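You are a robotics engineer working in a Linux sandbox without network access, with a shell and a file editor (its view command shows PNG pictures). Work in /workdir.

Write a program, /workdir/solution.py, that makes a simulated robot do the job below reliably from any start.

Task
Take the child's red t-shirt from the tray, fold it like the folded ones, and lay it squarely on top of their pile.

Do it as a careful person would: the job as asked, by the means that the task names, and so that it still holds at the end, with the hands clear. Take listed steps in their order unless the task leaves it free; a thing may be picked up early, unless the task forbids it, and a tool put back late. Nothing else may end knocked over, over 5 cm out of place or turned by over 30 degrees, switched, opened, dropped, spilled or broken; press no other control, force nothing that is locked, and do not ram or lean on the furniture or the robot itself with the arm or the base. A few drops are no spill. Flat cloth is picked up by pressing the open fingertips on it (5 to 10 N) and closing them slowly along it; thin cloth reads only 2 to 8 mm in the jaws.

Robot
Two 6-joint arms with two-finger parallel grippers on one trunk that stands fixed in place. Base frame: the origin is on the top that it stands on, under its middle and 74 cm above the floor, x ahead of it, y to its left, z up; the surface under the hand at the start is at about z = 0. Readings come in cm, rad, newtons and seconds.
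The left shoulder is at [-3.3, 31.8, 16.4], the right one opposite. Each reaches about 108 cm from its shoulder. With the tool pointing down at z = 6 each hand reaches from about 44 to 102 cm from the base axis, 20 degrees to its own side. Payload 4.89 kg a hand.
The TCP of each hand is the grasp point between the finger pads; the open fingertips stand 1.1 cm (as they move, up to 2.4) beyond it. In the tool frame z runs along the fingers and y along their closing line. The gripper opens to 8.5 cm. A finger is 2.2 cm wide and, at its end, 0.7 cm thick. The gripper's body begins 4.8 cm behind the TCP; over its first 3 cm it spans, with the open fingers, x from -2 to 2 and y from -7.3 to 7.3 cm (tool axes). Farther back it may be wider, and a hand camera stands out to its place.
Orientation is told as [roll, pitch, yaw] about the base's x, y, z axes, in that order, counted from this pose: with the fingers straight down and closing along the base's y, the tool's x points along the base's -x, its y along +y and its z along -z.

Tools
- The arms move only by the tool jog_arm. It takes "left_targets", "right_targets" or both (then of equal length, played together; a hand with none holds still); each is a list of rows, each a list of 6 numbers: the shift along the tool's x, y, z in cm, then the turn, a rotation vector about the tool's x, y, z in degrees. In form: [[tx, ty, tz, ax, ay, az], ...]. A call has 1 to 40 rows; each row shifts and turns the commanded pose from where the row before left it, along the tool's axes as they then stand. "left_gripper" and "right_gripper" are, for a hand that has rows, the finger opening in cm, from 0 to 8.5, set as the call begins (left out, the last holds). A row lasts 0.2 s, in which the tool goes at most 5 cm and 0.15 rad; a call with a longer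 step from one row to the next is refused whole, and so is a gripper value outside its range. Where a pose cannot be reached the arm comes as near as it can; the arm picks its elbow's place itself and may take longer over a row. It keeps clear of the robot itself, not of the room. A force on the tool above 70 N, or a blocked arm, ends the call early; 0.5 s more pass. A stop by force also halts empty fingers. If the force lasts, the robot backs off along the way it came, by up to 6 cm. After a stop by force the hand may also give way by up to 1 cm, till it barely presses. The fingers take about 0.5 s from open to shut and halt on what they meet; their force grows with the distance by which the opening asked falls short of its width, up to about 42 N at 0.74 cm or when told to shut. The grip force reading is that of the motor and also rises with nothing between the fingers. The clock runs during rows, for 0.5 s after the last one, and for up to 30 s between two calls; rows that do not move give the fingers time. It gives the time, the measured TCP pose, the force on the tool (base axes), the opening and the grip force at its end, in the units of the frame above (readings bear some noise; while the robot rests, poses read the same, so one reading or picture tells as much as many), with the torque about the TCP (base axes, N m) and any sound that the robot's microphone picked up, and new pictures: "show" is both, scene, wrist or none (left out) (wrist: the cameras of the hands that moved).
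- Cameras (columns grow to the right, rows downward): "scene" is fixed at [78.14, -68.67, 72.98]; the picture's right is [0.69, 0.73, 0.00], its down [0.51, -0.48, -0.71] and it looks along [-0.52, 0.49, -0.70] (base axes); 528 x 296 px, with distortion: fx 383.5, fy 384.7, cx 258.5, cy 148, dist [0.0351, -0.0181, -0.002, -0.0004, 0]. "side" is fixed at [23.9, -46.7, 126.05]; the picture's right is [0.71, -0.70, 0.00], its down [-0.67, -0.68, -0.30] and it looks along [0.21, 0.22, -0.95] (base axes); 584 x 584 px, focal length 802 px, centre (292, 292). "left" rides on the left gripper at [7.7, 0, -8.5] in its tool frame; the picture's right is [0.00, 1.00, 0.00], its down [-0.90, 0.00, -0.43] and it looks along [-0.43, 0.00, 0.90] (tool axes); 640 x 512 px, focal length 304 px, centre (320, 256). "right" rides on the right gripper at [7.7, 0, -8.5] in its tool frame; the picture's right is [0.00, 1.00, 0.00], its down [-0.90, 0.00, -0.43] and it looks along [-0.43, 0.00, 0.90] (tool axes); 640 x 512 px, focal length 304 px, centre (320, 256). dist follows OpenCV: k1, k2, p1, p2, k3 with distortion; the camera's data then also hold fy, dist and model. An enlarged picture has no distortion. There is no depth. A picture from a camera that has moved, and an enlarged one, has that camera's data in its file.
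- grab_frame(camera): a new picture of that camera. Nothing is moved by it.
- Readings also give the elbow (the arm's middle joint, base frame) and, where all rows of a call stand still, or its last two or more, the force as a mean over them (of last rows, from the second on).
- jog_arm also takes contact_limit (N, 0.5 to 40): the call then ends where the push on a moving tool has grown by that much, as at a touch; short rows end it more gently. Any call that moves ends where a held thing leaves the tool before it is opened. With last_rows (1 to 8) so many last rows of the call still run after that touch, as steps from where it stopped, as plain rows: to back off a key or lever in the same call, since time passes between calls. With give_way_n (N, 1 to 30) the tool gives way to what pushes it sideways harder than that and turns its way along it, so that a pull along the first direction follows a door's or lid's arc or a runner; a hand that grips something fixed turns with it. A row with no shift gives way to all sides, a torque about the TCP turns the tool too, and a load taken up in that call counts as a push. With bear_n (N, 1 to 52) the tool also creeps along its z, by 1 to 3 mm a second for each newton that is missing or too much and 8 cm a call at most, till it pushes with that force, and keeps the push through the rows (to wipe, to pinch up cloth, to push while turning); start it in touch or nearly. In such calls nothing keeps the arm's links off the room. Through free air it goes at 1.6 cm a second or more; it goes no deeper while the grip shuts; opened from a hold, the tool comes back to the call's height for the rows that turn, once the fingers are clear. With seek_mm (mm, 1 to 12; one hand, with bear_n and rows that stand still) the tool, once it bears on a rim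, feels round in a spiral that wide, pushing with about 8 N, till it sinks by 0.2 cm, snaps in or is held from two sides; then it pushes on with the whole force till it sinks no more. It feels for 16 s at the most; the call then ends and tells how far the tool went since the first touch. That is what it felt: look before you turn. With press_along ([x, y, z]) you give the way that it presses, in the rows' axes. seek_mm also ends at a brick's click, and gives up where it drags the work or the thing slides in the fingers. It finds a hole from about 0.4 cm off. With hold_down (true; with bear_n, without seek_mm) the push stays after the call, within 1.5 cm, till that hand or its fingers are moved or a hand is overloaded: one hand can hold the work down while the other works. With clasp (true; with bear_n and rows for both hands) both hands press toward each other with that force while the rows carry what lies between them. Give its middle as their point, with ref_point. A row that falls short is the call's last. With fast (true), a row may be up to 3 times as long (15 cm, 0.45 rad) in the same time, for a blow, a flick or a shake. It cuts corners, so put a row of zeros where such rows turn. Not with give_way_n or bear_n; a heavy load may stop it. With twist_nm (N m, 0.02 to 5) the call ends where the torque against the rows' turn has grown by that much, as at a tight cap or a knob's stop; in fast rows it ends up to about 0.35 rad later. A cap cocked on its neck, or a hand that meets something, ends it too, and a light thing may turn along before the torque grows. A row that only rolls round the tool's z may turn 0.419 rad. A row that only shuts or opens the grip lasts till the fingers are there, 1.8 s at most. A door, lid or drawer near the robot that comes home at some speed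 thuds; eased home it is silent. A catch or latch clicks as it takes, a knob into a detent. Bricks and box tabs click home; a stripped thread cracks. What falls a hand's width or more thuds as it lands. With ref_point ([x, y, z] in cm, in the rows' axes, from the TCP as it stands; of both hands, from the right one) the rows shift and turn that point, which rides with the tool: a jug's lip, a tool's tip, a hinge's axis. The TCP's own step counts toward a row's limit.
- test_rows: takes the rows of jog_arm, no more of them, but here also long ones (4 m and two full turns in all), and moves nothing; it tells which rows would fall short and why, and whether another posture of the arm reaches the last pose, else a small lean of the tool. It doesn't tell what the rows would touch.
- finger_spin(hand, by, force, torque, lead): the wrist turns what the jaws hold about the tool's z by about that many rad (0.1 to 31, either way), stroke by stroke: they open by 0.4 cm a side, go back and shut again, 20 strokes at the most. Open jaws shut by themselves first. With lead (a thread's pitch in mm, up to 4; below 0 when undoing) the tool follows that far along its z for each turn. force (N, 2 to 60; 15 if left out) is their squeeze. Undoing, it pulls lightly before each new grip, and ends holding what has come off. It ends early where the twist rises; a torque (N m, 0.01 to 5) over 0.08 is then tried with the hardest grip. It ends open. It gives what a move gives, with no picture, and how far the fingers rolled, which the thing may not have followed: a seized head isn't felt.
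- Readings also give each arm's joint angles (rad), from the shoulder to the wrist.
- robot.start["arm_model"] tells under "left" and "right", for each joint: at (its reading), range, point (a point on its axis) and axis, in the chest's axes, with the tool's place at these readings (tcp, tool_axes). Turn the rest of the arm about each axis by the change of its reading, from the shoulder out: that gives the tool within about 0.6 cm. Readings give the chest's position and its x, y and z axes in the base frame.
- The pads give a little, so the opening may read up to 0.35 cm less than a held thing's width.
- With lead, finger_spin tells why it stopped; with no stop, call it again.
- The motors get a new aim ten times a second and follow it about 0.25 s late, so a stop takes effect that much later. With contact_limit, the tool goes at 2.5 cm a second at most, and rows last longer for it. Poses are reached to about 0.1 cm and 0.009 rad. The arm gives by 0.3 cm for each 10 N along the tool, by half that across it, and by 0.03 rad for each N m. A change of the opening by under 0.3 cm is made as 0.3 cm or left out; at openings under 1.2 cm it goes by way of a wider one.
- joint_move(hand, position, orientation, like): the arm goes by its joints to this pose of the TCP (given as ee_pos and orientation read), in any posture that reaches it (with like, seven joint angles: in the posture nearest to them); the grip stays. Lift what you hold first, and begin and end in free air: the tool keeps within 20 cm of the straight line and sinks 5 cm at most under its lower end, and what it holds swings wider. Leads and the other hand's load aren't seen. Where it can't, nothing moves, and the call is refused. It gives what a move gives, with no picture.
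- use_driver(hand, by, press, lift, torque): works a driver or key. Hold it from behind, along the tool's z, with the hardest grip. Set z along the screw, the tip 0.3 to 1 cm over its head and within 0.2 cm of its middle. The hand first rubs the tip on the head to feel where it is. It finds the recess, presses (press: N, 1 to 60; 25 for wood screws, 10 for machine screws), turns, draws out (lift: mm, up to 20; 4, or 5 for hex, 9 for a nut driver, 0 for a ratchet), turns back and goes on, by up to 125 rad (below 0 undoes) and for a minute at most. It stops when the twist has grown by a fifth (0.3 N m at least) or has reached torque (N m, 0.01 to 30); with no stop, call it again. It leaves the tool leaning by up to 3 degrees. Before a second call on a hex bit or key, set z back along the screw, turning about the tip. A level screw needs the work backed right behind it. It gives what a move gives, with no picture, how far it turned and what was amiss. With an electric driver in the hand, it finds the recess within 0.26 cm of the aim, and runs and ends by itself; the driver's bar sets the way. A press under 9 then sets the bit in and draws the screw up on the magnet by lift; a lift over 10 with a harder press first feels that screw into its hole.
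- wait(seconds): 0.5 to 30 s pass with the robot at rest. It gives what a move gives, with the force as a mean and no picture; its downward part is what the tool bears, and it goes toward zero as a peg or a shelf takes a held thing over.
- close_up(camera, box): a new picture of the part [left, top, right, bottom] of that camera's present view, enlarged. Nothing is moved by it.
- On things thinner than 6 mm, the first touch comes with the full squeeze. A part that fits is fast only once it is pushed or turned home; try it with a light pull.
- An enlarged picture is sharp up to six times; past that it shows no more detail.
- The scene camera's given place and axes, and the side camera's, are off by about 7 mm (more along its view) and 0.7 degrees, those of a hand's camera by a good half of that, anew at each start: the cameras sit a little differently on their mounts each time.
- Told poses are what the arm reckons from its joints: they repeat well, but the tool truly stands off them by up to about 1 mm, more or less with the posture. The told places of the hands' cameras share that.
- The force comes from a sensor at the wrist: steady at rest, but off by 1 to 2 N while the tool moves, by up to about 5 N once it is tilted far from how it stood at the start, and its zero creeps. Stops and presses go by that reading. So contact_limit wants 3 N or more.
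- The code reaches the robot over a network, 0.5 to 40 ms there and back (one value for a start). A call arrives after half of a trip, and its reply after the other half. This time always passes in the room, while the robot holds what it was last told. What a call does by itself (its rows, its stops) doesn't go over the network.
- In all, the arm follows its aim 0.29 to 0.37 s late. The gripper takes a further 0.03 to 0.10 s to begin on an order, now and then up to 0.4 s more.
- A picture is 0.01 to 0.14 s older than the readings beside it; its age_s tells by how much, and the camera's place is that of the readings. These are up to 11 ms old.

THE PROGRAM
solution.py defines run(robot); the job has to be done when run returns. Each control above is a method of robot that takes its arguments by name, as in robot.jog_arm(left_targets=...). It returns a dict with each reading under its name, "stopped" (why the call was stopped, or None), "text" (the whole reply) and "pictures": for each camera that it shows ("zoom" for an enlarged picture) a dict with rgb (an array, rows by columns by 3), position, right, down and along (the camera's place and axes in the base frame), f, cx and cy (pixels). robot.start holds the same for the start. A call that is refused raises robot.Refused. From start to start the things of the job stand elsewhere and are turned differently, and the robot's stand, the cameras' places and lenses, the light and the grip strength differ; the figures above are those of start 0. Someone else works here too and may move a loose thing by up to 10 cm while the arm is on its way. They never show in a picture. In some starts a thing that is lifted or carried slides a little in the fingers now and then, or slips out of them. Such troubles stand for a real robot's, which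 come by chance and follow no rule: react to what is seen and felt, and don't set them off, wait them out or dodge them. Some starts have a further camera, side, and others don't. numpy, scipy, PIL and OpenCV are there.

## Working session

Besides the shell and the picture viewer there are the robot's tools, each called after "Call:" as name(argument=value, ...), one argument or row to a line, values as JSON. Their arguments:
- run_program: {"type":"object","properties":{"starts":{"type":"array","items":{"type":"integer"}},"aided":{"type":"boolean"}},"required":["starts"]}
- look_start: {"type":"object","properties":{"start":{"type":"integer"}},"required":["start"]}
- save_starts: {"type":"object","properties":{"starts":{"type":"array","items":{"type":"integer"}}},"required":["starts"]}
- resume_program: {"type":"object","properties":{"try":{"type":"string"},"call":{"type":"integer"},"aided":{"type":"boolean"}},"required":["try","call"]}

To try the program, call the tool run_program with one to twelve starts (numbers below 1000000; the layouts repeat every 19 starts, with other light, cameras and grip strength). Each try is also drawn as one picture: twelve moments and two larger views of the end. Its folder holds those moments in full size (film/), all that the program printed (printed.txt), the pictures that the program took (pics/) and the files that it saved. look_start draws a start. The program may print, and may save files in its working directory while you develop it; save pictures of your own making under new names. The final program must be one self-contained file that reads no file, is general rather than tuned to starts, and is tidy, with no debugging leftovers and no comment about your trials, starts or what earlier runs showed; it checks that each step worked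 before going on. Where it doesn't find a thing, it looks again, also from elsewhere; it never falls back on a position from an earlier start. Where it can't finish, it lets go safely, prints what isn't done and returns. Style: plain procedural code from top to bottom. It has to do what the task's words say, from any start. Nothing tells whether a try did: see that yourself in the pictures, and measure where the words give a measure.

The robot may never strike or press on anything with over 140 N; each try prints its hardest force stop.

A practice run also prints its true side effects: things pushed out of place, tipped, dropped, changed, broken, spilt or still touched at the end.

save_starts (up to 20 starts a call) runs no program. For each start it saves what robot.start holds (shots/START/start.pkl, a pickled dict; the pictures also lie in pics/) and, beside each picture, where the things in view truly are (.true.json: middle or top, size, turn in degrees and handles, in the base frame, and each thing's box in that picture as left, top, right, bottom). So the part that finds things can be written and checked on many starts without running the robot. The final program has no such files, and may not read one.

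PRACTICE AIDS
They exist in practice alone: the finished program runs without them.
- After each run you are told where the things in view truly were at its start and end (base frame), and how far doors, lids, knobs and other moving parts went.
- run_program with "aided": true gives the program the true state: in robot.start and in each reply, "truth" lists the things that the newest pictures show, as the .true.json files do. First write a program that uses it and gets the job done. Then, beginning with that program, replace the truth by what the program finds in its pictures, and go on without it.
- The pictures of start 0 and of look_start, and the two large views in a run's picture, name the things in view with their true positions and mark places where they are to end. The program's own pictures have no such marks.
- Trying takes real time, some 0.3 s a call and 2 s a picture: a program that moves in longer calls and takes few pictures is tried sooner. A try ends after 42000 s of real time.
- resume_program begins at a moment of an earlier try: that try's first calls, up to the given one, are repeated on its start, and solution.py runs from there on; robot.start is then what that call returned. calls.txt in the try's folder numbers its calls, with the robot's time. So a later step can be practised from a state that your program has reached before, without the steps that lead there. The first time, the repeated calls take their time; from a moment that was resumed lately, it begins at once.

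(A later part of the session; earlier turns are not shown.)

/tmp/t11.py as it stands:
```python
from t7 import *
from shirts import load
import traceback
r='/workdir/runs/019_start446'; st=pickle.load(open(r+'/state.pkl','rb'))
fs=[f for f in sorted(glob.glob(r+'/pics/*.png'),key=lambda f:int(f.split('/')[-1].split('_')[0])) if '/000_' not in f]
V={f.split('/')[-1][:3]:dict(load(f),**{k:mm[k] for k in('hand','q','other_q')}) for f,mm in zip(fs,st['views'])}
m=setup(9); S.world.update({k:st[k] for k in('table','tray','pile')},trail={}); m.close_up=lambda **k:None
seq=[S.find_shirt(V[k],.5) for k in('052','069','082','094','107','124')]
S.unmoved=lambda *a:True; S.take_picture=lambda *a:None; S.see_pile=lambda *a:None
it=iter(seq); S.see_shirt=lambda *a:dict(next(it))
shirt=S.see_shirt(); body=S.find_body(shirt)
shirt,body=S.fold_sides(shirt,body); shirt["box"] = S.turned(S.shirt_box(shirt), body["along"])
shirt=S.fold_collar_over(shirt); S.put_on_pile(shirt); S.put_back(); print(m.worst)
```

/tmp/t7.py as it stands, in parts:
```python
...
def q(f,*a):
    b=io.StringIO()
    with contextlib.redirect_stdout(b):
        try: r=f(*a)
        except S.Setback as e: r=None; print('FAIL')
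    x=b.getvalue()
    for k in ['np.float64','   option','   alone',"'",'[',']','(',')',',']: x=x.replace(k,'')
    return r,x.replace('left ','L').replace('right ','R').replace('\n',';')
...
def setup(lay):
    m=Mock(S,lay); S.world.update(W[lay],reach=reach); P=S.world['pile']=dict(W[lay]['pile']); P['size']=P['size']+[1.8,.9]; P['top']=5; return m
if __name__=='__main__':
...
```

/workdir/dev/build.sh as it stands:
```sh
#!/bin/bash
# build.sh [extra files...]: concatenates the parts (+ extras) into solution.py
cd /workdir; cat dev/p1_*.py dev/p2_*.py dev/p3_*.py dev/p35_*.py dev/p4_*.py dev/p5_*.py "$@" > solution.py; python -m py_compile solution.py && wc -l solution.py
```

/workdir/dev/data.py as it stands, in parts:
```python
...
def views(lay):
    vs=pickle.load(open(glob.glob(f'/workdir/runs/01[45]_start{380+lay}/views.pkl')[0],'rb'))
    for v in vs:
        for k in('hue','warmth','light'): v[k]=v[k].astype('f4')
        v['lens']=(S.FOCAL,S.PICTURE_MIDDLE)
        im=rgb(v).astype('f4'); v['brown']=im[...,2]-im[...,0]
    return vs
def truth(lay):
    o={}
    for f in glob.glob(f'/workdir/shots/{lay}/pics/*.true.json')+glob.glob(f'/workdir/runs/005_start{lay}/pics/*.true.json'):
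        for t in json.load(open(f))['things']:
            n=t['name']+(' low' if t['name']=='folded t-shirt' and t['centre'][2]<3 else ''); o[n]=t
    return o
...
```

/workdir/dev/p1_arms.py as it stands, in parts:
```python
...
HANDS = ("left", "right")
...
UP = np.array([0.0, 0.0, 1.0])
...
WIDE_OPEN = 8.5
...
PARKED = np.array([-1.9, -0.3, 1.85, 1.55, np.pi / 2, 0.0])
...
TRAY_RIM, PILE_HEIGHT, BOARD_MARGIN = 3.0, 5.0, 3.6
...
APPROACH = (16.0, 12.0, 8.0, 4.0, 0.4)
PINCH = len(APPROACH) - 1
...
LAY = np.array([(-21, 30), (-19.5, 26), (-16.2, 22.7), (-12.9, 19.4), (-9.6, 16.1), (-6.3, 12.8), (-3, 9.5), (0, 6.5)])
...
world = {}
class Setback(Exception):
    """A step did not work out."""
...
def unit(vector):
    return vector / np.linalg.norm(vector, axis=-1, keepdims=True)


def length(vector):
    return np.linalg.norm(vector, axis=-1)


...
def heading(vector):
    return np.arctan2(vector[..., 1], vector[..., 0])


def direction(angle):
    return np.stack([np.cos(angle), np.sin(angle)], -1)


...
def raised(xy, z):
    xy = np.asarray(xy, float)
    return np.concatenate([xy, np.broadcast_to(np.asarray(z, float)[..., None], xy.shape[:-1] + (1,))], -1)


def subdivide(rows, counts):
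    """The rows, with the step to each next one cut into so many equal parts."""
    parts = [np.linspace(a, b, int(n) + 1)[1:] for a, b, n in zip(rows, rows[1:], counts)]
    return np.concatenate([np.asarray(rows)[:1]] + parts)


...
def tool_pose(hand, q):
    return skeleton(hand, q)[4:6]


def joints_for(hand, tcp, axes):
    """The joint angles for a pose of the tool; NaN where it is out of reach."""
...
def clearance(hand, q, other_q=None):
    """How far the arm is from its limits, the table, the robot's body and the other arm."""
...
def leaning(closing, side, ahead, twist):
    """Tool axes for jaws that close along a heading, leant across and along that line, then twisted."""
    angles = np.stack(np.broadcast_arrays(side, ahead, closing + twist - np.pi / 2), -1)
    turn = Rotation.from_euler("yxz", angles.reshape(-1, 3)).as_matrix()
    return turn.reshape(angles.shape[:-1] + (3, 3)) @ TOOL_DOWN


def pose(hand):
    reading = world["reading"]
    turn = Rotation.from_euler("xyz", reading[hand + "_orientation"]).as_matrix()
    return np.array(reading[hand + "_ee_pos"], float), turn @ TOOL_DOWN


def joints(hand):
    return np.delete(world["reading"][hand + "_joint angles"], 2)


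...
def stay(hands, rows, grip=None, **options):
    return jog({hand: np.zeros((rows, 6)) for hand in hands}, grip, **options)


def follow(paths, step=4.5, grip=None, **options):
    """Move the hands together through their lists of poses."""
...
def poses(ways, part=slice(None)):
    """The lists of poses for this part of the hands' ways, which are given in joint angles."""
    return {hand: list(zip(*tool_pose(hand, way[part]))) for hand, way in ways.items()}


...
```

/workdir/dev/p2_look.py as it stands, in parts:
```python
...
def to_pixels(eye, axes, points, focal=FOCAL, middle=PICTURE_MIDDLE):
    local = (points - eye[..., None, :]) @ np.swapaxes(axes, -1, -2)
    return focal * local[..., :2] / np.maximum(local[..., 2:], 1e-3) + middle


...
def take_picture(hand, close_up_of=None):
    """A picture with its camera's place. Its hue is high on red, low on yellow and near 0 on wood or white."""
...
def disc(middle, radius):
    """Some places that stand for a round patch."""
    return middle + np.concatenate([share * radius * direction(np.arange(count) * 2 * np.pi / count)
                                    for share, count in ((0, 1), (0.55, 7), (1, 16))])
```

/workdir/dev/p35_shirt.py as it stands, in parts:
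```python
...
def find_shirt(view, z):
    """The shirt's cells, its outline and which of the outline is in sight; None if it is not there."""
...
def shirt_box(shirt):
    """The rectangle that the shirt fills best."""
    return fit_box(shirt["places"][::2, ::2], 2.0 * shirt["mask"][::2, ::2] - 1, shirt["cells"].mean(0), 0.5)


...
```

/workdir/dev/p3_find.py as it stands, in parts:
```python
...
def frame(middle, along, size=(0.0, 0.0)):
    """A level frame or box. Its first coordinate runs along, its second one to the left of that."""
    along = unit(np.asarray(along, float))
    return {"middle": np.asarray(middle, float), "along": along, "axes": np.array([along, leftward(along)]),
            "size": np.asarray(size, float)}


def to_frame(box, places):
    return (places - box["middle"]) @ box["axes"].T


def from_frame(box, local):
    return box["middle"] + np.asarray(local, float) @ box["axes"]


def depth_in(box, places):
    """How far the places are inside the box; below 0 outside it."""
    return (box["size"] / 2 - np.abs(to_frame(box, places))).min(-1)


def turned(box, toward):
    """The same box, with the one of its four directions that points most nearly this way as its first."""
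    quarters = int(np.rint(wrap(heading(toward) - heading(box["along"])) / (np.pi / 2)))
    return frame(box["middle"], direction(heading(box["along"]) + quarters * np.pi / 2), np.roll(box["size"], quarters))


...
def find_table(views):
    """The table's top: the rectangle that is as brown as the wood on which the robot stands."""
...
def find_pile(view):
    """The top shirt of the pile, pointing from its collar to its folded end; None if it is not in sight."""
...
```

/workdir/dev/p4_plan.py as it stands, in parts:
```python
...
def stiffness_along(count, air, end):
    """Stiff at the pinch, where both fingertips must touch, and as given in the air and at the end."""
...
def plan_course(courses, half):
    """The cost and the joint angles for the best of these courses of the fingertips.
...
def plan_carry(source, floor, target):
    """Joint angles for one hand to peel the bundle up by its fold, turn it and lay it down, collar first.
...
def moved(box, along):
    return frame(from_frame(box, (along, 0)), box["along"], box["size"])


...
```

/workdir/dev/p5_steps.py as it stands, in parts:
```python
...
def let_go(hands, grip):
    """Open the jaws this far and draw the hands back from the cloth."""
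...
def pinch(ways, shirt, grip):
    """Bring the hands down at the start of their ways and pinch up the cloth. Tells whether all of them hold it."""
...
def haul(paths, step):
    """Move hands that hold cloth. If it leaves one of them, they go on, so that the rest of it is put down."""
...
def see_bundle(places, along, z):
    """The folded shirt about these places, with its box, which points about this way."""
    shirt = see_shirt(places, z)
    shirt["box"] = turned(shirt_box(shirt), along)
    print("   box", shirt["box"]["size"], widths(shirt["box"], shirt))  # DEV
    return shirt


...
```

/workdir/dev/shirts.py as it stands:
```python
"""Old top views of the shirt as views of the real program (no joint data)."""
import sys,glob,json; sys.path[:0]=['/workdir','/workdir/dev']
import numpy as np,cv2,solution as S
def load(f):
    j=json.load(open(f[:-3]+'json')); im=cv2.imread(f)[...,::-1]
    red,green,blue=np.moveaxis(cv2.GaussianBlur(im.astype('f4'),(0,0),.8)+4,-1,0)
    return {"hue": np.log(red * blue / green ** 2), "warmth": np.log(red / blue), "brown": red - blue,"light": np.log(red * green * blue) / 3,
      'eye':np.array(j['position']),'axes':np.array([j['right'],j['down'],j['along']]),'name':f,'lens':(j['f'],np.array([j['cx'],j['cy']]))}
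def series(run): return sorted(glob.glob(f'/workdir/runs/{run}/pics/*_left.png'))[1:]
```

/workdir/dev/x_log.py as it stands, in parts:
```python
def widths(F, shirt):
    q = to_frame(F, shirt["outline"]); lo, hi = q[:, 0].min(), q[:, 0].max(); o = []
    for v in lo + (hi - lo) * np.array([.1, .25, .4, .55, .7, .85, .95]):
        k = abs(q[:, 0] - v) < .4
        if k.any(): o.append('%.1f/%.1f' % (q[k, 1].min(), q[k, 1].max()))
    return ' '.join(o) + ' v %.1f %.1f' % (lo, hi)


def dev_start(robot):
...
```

View /tmp/m.png

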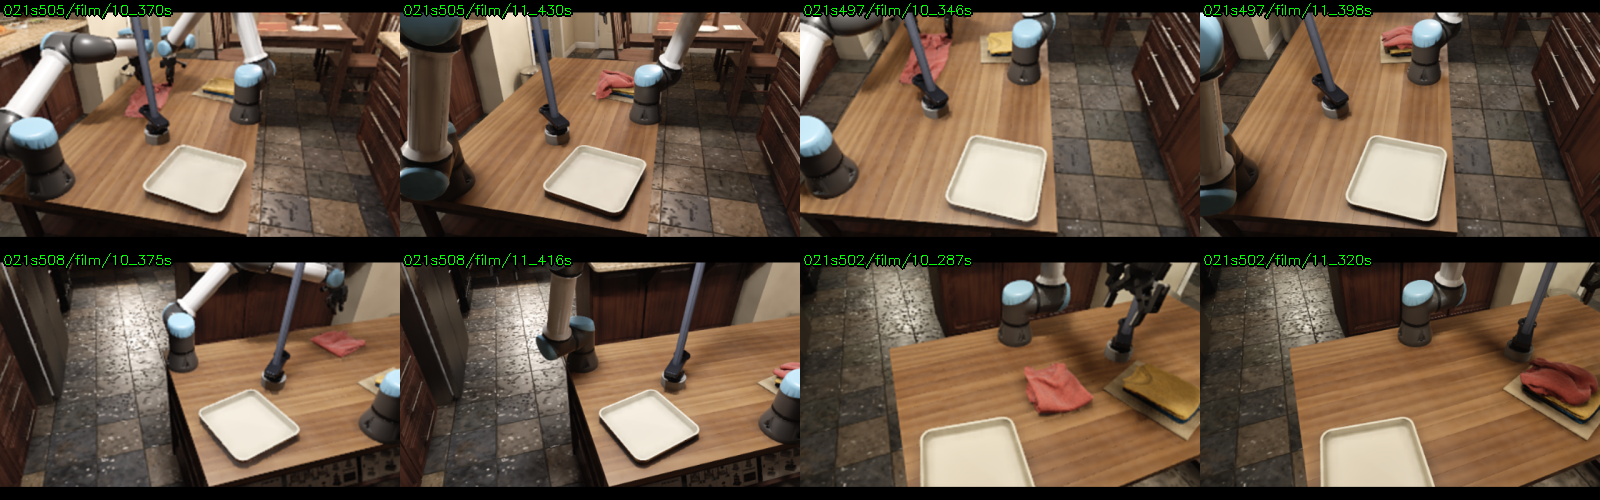

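```bash
cd /workdir
cat > dev/x_carry.py <<'EOF'


def scene_shot(target, r=48):
    c = world["scene"]; axes = np.array([c["right"], c["down"], c["along"]])
    m = to_pixels(np.array(c["position"]), axes, np.asarray(target)[None], c["f"], np.array([c["cx"], c["cy"]]))[0].clip(r, np.array([528, 296]) - r - 1)
    world["robot"].close_up(camera="scene", box=np.r_[m - r, m + r].astype(int).tolist())


def x_run(ways, shirt, width, shots, step=2.5, forward=None, force=6):
    if ways is None: raise Setback("no way")
    hand, = ways; n = len(ways[hand])
    print("ways", hand, n, [int(np.degrees(np.arccos(min(1, -a[2, 2])))) for a in tool_pose(hand, ways[hand])[1]])
    if not pinch(ways, shirt, width): raise Setback("missed")
    first = PINCH + 1
    for k in [k % n + 1 for k in shots]:
        haul(poses(ways, slice(first, k)), step); first = k
        scene_shot(pose(hand)[0] * [1, 1, .5] + UP)
    tcp, axes = pose(hand)
    follow({hand: [(tcp + raised(forward, 0), axes)]}, 1.2, grip=width)
    let_go(ways, WIDE_OPEN)


def x_hang(shirt, width=8.3, inset=3.15, lead=4.2, step=2.5):
    pile, box = world["pile"], shirt["box"]; size = np.ptp(to_frame(box, shirt["outline"])[:, 0])
    cost, ways = plan_carry(moved(box, box["size"][0] / 2 - inset), 0, moved(pile, size / 2 - lead))
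    x_run(ways, shirt, width, [PINCH + 4, PINCH + 7, PINCH + 10, -8, -4, -1], step, 3 * pile["along"])


def x_trail(shirt, profile, width=8.3, inset=3.15, lead=4.2, lean=0.):
    pile, box = world["pile"], shirt["box"]; size = np.ptp(to_frame(box, shirt["outline"])[:, 0])
    src, dst = moved(box, box["size"][0] / 2 - inset), moved(pile, size / 2 - lead)
    profile = np.array(profile, float); L = 13
    a, d = moved(src, 3 - L)["middle"], moved(dst, profile[0, 0] - L)["middle"]; k = .45 * length(d - a)
    b, c = a + k * src["along"], d - k * dst["along"]; t = np.linspace(0, 1, 200)[:, None]
    tail = (1 - t) ** 3 * a + 3 * t * (1 - t) ** 2 * b + 3 * t * t * (1 - t) * c + t ** 3 * d
    tang = unit(np.gradient(tail, axis=0)); head = tail + L * tang
    s = np.r_[0, np.cumsum(length(np.diff(head, axis=0)))]; idx = np.searchsorted(s, np.linspace(0, s[-1] - 1e-6, int(s[-1] / 3.5) + 2))
    z = np.minimum(profile[0, 1], 3.5 + .8 * s[idx]); lay = subdivide(profile, np.ceil(length(np.diff(profile, axis=0)) / 3.5))[1:]
    tips = np.r_[raised(src["middle"], .8) + np.outer(APPROACH, UP), raised(head[idx], z), raised(from_frame(dst, lay * (1, 0)), lay[:, 1])]
    closings = np.unwrap(np.r_[[heading(src["along"])] * 5, heading(tang[idx]), [heading(dst["along"])] * len(lay)])
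    st = stiffness_along(len(tips), [.6, .15, 1.5], [1.5, .3, 99]); st[-len(lay):, 2] = 99
    aheads = np.clip((np.arange(len(tips)) - PINCH) / 4, 0, 1) * lean * np.clip((len(tips) - 1 - np.arange(len(tips))) / 4, 0, 1)
    cost, ways = plan_course([lambda hands: (tips, closings, aheads, st)], 0)
    print("trail", cost, tips.round().astype(int).tolist()[4::2])
    x_run(ways, shirt, width, [PINCH + 4, -len(lay) - 1, -len(lay) + 2, -len(lay) + 4, -3, -1], 2.5, 3 * pile["along"])


def x_corner(shirt, side=1, width=6., inset=2.6, lead=2.):
    pile, box = world["pile"], shirt["box"]; size = np.ptp(to_frame(box, shirt["outline"])[:, 0])
    corner = box["size"] / 2 * (1, side); diag = unit(corner)
    src = frame(from_frame(box, corner - (inset + 1) * diag), diag @ box["axes"])
    dst = frame(from_frame(pile, np.array([size / 2, corner[1]]) - (lead + 2) * diag), diag @ pile["axes"])
    G = globals(); old = LAY; G["LAY"] = old * (1.33, 1) + (0, 1) * (old[:, 1:] - 6.5) * .3
    cost, ways = plan_carry(src, 0, dst)
    x_run(ways, shirt, width, [PINCH + 4, PINCH + 7, PINCH + 10, -8, -4, -1], 2.5, 2 * dst["along"])


def run(robot):
    import pickle, json, glob
    dev_start(robot)
    k = int(open('/workdir/dev/counter').read()); open('/workdir/dev/counter', 'w').write(str(k + 1))
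    base, along, variant = VARIANTS[k]; print("variant", k)
    st = pickle.load(open(f'/workdir/runs/{base}/state.pkl', 'rb'))
    world.update({k: st[k] for k in ('table', 'tray', 'pile')}, robot=robot, reading=robot.start, reach=pickle.load(open('/workdir/dev/reach.pkl', 'rb')),
                 offsets=dict.fromkeys(HANDS, np.zeros(3)), trail={}, scene=json.load(open(f'/workdir/runs/{base}/pics/000_scene.json')))
    if "left_joint angles" not in world["reading"]: stay(["left"], 1)
    hand = min(HANDS, key=lambda h: -abs(joints(h) - PARKED).max())
    shirt = find_shirt(take_picture(hand), 1.2); shirt["box"] = turned(shirt_box(shirt), direction(np.radians(along)))
    print("   box", shirt["box"]["size"], shirt["box"]["middle"])
    try:
        variant(shirt)
        shirt = see_bundle(disc(world["pile"]["middle"], 20), world["pile"]["along"], PILE_HEIGHT + 1.2)
        print("result", widths(world["pile"], shirt))
    except Setback as e:
        print("FAILED", e)


B5 = "021_start505", 140
VARIANTS = [
    (*B5, lambda s: x_hang(s)),
    (*B5, lambda s: x_trail(s, [(-32, 8), (-21, 14), (-12, 13), (-5, 9), (0, 6.5)])),
    (*B5, lambda s: x_trail(s, [(-32, 12), (-21, 18), (-14, 18), (-3, 9.5), (0, 6.5)])),
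    (*B5, lambda s: x_corner(s, 1)),
    (*B5, lambda s: x_hang(s, 8.3, 4.8, 4.6, 1.5)),
    (*B5, lambda s: x_hang(s, 4.5, 1.5, 2.5, 1.5)),
]
EOF
dev/build.sh dev/x_log.py dev/x_carry.py
cat > /tmp/t12.py <<'EOF'
from t7 import *
from shirts import load
import json
for k in map(int,sys.argv[1:]):
    base,along,var=S.VARIANTS[k]; r='/workdir/runs/'+base; st=pickle.load(open(r+'/state.pkl','rb'))
    fs=[f for f in sorted(glob.glob(r+'/pics/*.png'),key=lambda f:int(f.split('/')[-1].split('_')[0])) if '/000_' not in f]
    v=dict(load(fs[-6]),**{k:st['views'][-6][k] for k in('hand','q','other_q')})
    m=setup(int(base[-3:])%19); S.world.update({k:st[k] for k in('table','tray','pile')},trail={},scene=json.load(open(r+'/pics/000_scene.json'))); m.close_up=lambda **k:None
    s=S.find_shirt(v,1.2); s['box']=S.turned(S.shirt_box(s),S.direction(np.radians(along))); S.unmoved=lambda *a:True
    old=S.LAY; print(k,q(var,s)[1][:700]); S.LAY=old
EOF
cd /tmp; OMP_NUM_THREADS=1 python t12.py 0 1 2 3 4 5; sed -n 125,135p /workdir/runs/021_start505/calls.txt
```

```text
1424 solution.py
0 ways L35 0 0 0 0 0 0 14 14 14 14 15 15 15 14 15 14 0 0 0 0 0 0 0 0 0 0 0 0 0 0 15 14 15 29 29;   pinch L0.3 -33.6 10.9 3.6 0;
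1 trail 5.769682110433013 -34 11 1 -39 14 6 -46 16 8 -52 19 8 -58 22 8 -64 25 8 -67 31 8 -63 37 8 -57 39 8 -50 39 8 -44 38 8 -39 40 11 -34 43 14 -29 46 13 -25 49 12 -21 52 9 -16 54 6;ways L37 0 0 0 0 0 0 0 0 0 0 0 0 0 0 0 0 0 0 0 0 0 0 0 0 0 0 0 0 0 0 0 14 15 14 30 29 29;   pinch L0.3 -33.6 10.9 3.6 0;
2 trail 6.226892846599094 -34 11 1 -39 14 6 -46 16 12 -52 19 12 -58 22 12 -64 25 12 -67 31 12 -63 37 12 -57 39 12 -50 39 12 -44 38 12 -39 40 15 -34 43 18 -28 47 18 -24 50 14 -19 53 10 -16 54 6;ways L37 0 0 0 0 0 0 0 0 0 0 0 0 0 0 0 0 0 0 0 0 0 0 0 0 0 0 0 0 0 0 14 14 15 29 29 29 29;   pinch L0.3 -33.6 10.9 3.6 0;
3 ways L33 0 0 0 0 0 0 14 14 14 14 14 14 14 14 14 0 0 0 0 0 0 0 0 0 0 0 0 0 0 14 14 29 29;   pinch L0.3 -38.4 5.8 3.6 0;
4 ways L35 0 0 0 0 0 0 14 14 14 21 21 21 21 21 21 14 0 0 0 0 0 0 0 0 0 0 0 0 0 0 14 15 15 29 29;   pinch L0.3 -32.4 9.8 3.6 0;
5 ways L35 0 0 0 0 0 0 0 14 14 14 14 14 14 14 15 14 0 0 0 0 0 0 0 0 0 0 0 0 0 0 14 15 29 30 30;   pinch L0.3 -34.9 11.9 3.6 0;
125 369.3 s jog_arm
126 370.4 s jog_arm
127 372.6 s jog_arm
128 377.7 s jog_arm
129 378.9 s jog_arm
130 380.4 s jog_arm
131 383.6 s jog_arm
132 383.6 s grab_frame
133 386.8 s jog_arm
134 386.9 s grab_frame
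135 391.2 s jog_arm
```

```bash
cd /workdir; echo 0 > dev/counter
```

```text
(no output)
```

Call:
resume_program(
  try="runs/021_start505",
  call=132,
)

```text
start 505: the program ran to its end; ended at 429 s after 25 calls; force stops 0; side effects: none; picture: runs/022_start505/film.png
truly, at the start (base frame, cm): small red t-shirt middle [31.3, 0.3, 3.9], its own corners (two of the hem, then the upper outer ends) [[34.9, 3.3, 0.7], [31.1, 1.6, 0.5], [23.5, 3.9, 0.5], [38.5, -7.2, 0.5]], the middle of its top edge [27.6, -3.7, 1.1], 20% lying open; wash tray middle [31.3, -0.4, 1.6], turned 122.0 degrees
truly, at the end (base frame, cm): small red t-shirt middle [-24.7, 48.0, 6.4], its own corners (two of the hem, then the upper outer ends) [[-28.2, 43.4, 5.1], [-31.0, 42.0, 5.1], [-36.3, 52.2, 2.8], [-24.2, 38.1, 1.6]], the middle of its top edge [-34.0, 48.5, 6.8], 26% lying open; folded t-shirt middle [-22.5, 50.6, 3.9], turned 120.0 degrees; folded t-shirt middle [-22.8, 51.5, 1.8], turned 117.0 degrees; linen board middle [-22.6, 51.1, 0.4], turned 118.0 degrees
variant 0
ways left 35 [0, 0, 0, 0, 0, 0, 14, 14, 14, 14, 14, 14, 14, 14, 14, 14, 0, 0, 0, 0, 0, 0, 0, 0, 0, 0, 0, 0, 0, 0, 14, 15, 15, 30, 30]
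result -10.4/9.0 -12.6/9.7 -12.8/9.0 -11.0/7.6 -9.1/6.4 -6.6/4.5 -4.7/3.0 v -12.2 8.7
```

Call:
resume_program(
  try="runs/021_start505",
  call=132,
)

```text
start 505: the program ran to its end; ended at 427 s after 25 calls; force stops 0; side effects: none; picture: runs/023_start505/film.png
truly, at the start (base frame, cm): small red t-shirt middle [31.3, 0.3, 3.9], its own corners (two of the hem, then the upper outer ends) [[34.9, 3.3, 0.7], [31.1, 1.6, 0.5], [23.5, 3.9, 0.5], [38.5, -7.2, 0.5]], the middle of its top edge [27.6, -3.7, 1.1], 20% lying open; wash tray middle [31.3, -0.4, 1.6], turned 122.0 degrees
truly, at the end (base frame, cm): small red t-shirt middle [-24.5, 49.1, 6.2], its own corners (two of the hem, then the upper outer ends) [[-29.1, 43.0, 2.8], [-28.6, 46.1, 4.8], [-26.9, 51.1, 6.8], [-22.7, 43.2, 6.6]], the middle of its top edge [-32.3, 43.6, 1.8], 23% lying open; folded t-shirt middle [-18.7, 53.3, 3.9], turned 123.0 degrees; folded t-shirt middle [-20.9, 52.8, 1.8], turned 118.0 degrees; linen board middle [-22.6, 51.1, 0.4], turned 118.0 degrees
variant 1
trail 5.82896279837516 [[-34, 11, 1], [-39, 14, 6], [-46, 16, 8], [-52, 19, 8], [-58, 22, 8], [-64, 26, 8], [-67, 31, 8], [-63, 37, 8], [-57, 39, 8], [-50, 39, 8], [-44, 38, 8], [-39, 40, 11], [-34, 43, 14], [-29, 46, 13], [-25, 49, 12], [-21, 52, 9], [-16, 54, 6]]
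ways left 37 [0, 0, 0, 0, 0, 0, 0, 0, 0, 0, 0, 0, 0, 0, 0, 0, 0, 0, 0, 0, 0, 0, 0, 0, 0, 0, 0, 0, 0, 0, 0, 15, 15, 14, 29, 29, 30]
result -8.3/5.3 -9.5/6.9 -10.2/8.1 -10.1/8.6 -9.7/9.2 -9.3/10.1 -9.0/7.0 v -11.8 8.1
```

Call:
resume_program(
  try="runs/021_start505",
  call=132,
)

```text
start 505: the program ran to its end; ended at 426 s after 25 calls; force stops 0; side effects: none; picture: runs/024_start505/film.png
truly, at the start (base frame, cm): small red t-shirt middle [31.3, 0.3, 3.9], its own corners (two of the hem, then the upper outer ends) [[34.9, 3.3, 0.7], [31.1, 1.6, 0.5], [23.5, 3.9, 0.5], [38.5, -7.2, 0.5]], the middle of its top edge [27.6, -3.7, 1.1], 20% lying open; wash tray middle [31.3, -0.4, 1.6], turned 122.0 degrees
truly, at the end (base frame, cm): small red t-shirt middle [-24.6, 49.0, 6.7], its own corners (two of the hem, then the upper outer ends) [[-29.7, 42.6, 6.0], [-28.7, 45.6, 5.9], [-26.9, 51.0, 7.2], [-22.5, 42.6, 6.2]], the middle of its top edge [-33.5, 42.4, 5.6], 24% lying open; folded t-shirt middle [-22.5, 50.6, 3.9], turned 120.0 degrees; folded t-shirt middle [-22.8, 51.5, 1.8], turned 117.0 degrees; linen board middle [-22.6, 51.1, 0.4], turned 118.0 degrees
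variant 2
trail 6.276950942027456 [[-34, 11, 1], [-39, 14, 6], [-46, 16, 12], [-52, 19, 12], [-58, 22, 12], [-64, 26, 12], [-67, 31, 12], [-63, 37, 12], [-57, 39, 12], [-50, 39, 12], [-44, 38, 12], [-39, 40, 15], [-34, 43, 18], [-28, 47, 18], [-24, 50, 14], [-19, 53, 10], [-16, 54, 6]]
ways left 37 [0, 0, 0, 0, 0, 0, 0, 0, 0, 0, 0, 0, 0, 0, 0, 0, 0, 0, 0, 0, 0, 0, 0, 0, 0, 0, 0, 0, 0, 0, 14, 14, 14, 29, 29, 29, 30]
result -9.0/5.9 -9.5/6.9 -9.6/8.1 -9.8/8.7 -9.6/9.1 -9.2/9.9 -8.9/7.6 v -13.2 8.3
```

Call:
resume_program(
  try="runs/021_start505",
  call=132,
)

```text
start 505: the program ran to its end; ended at 428 s after 25 calls; force stops 0; side effects: none; picture: runs/025_start505/film.png
truly, at the start (base frame, cm): small red t-shirt middle [31.3, 0.3, 3.9], its own corners (two of the hem, then the upper outer ends) [[34.9, 3.3, 0.7], [31.1, 1.6, 0.5], [23.5, 3.9, 0.5], [38.5, -7.2, 0.5]], the middle of its top edge [27.6, -3.7, 1.1], 20% lying open; wash tray middle [31.3, -0.4, 1.6], turned 122.0 degrees
truly, at the end (base frame, cm): small red t-shirt middle [-21.7, 49.7, 5.8], its own corners (two of the hem, then the upper outer ends) [[-25.3, 38.0, 3.7], [-22.4, 49.3, 7.5], [-22.2, 54.4, 7.5], [-22.3, 33.4, 0.1]], the middle of its top edge [-28.1, 44.5, 5.6], 31% lying open; folded t-shirt middle [-22.5, 50.6, 3.9], turned 120.0 degrees; folded t-shirt middle [-22.8, 51.5, 1.8], turned 117.0 degrees; linen board middle [-22.6, 51.1, 0.4], turned 118.0 degrees
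variant 3
ways left 33 [0, 0, 0, 0, 0, 0, 14, 14, 15, 14, 14, 14, 14, 14, 14, 0, 0, 0, 0, 0, 0, 0, 0, 0, 0, 0, 0, 0, 0, 14, 15, 29, 29]
result -13.1/7.9 -13.1/9.0 -13.1/9.8 -12.3/10.6 -10.4/11.1 -8.3/10.6 -3.1/10.0 v -9.9 11.3
```

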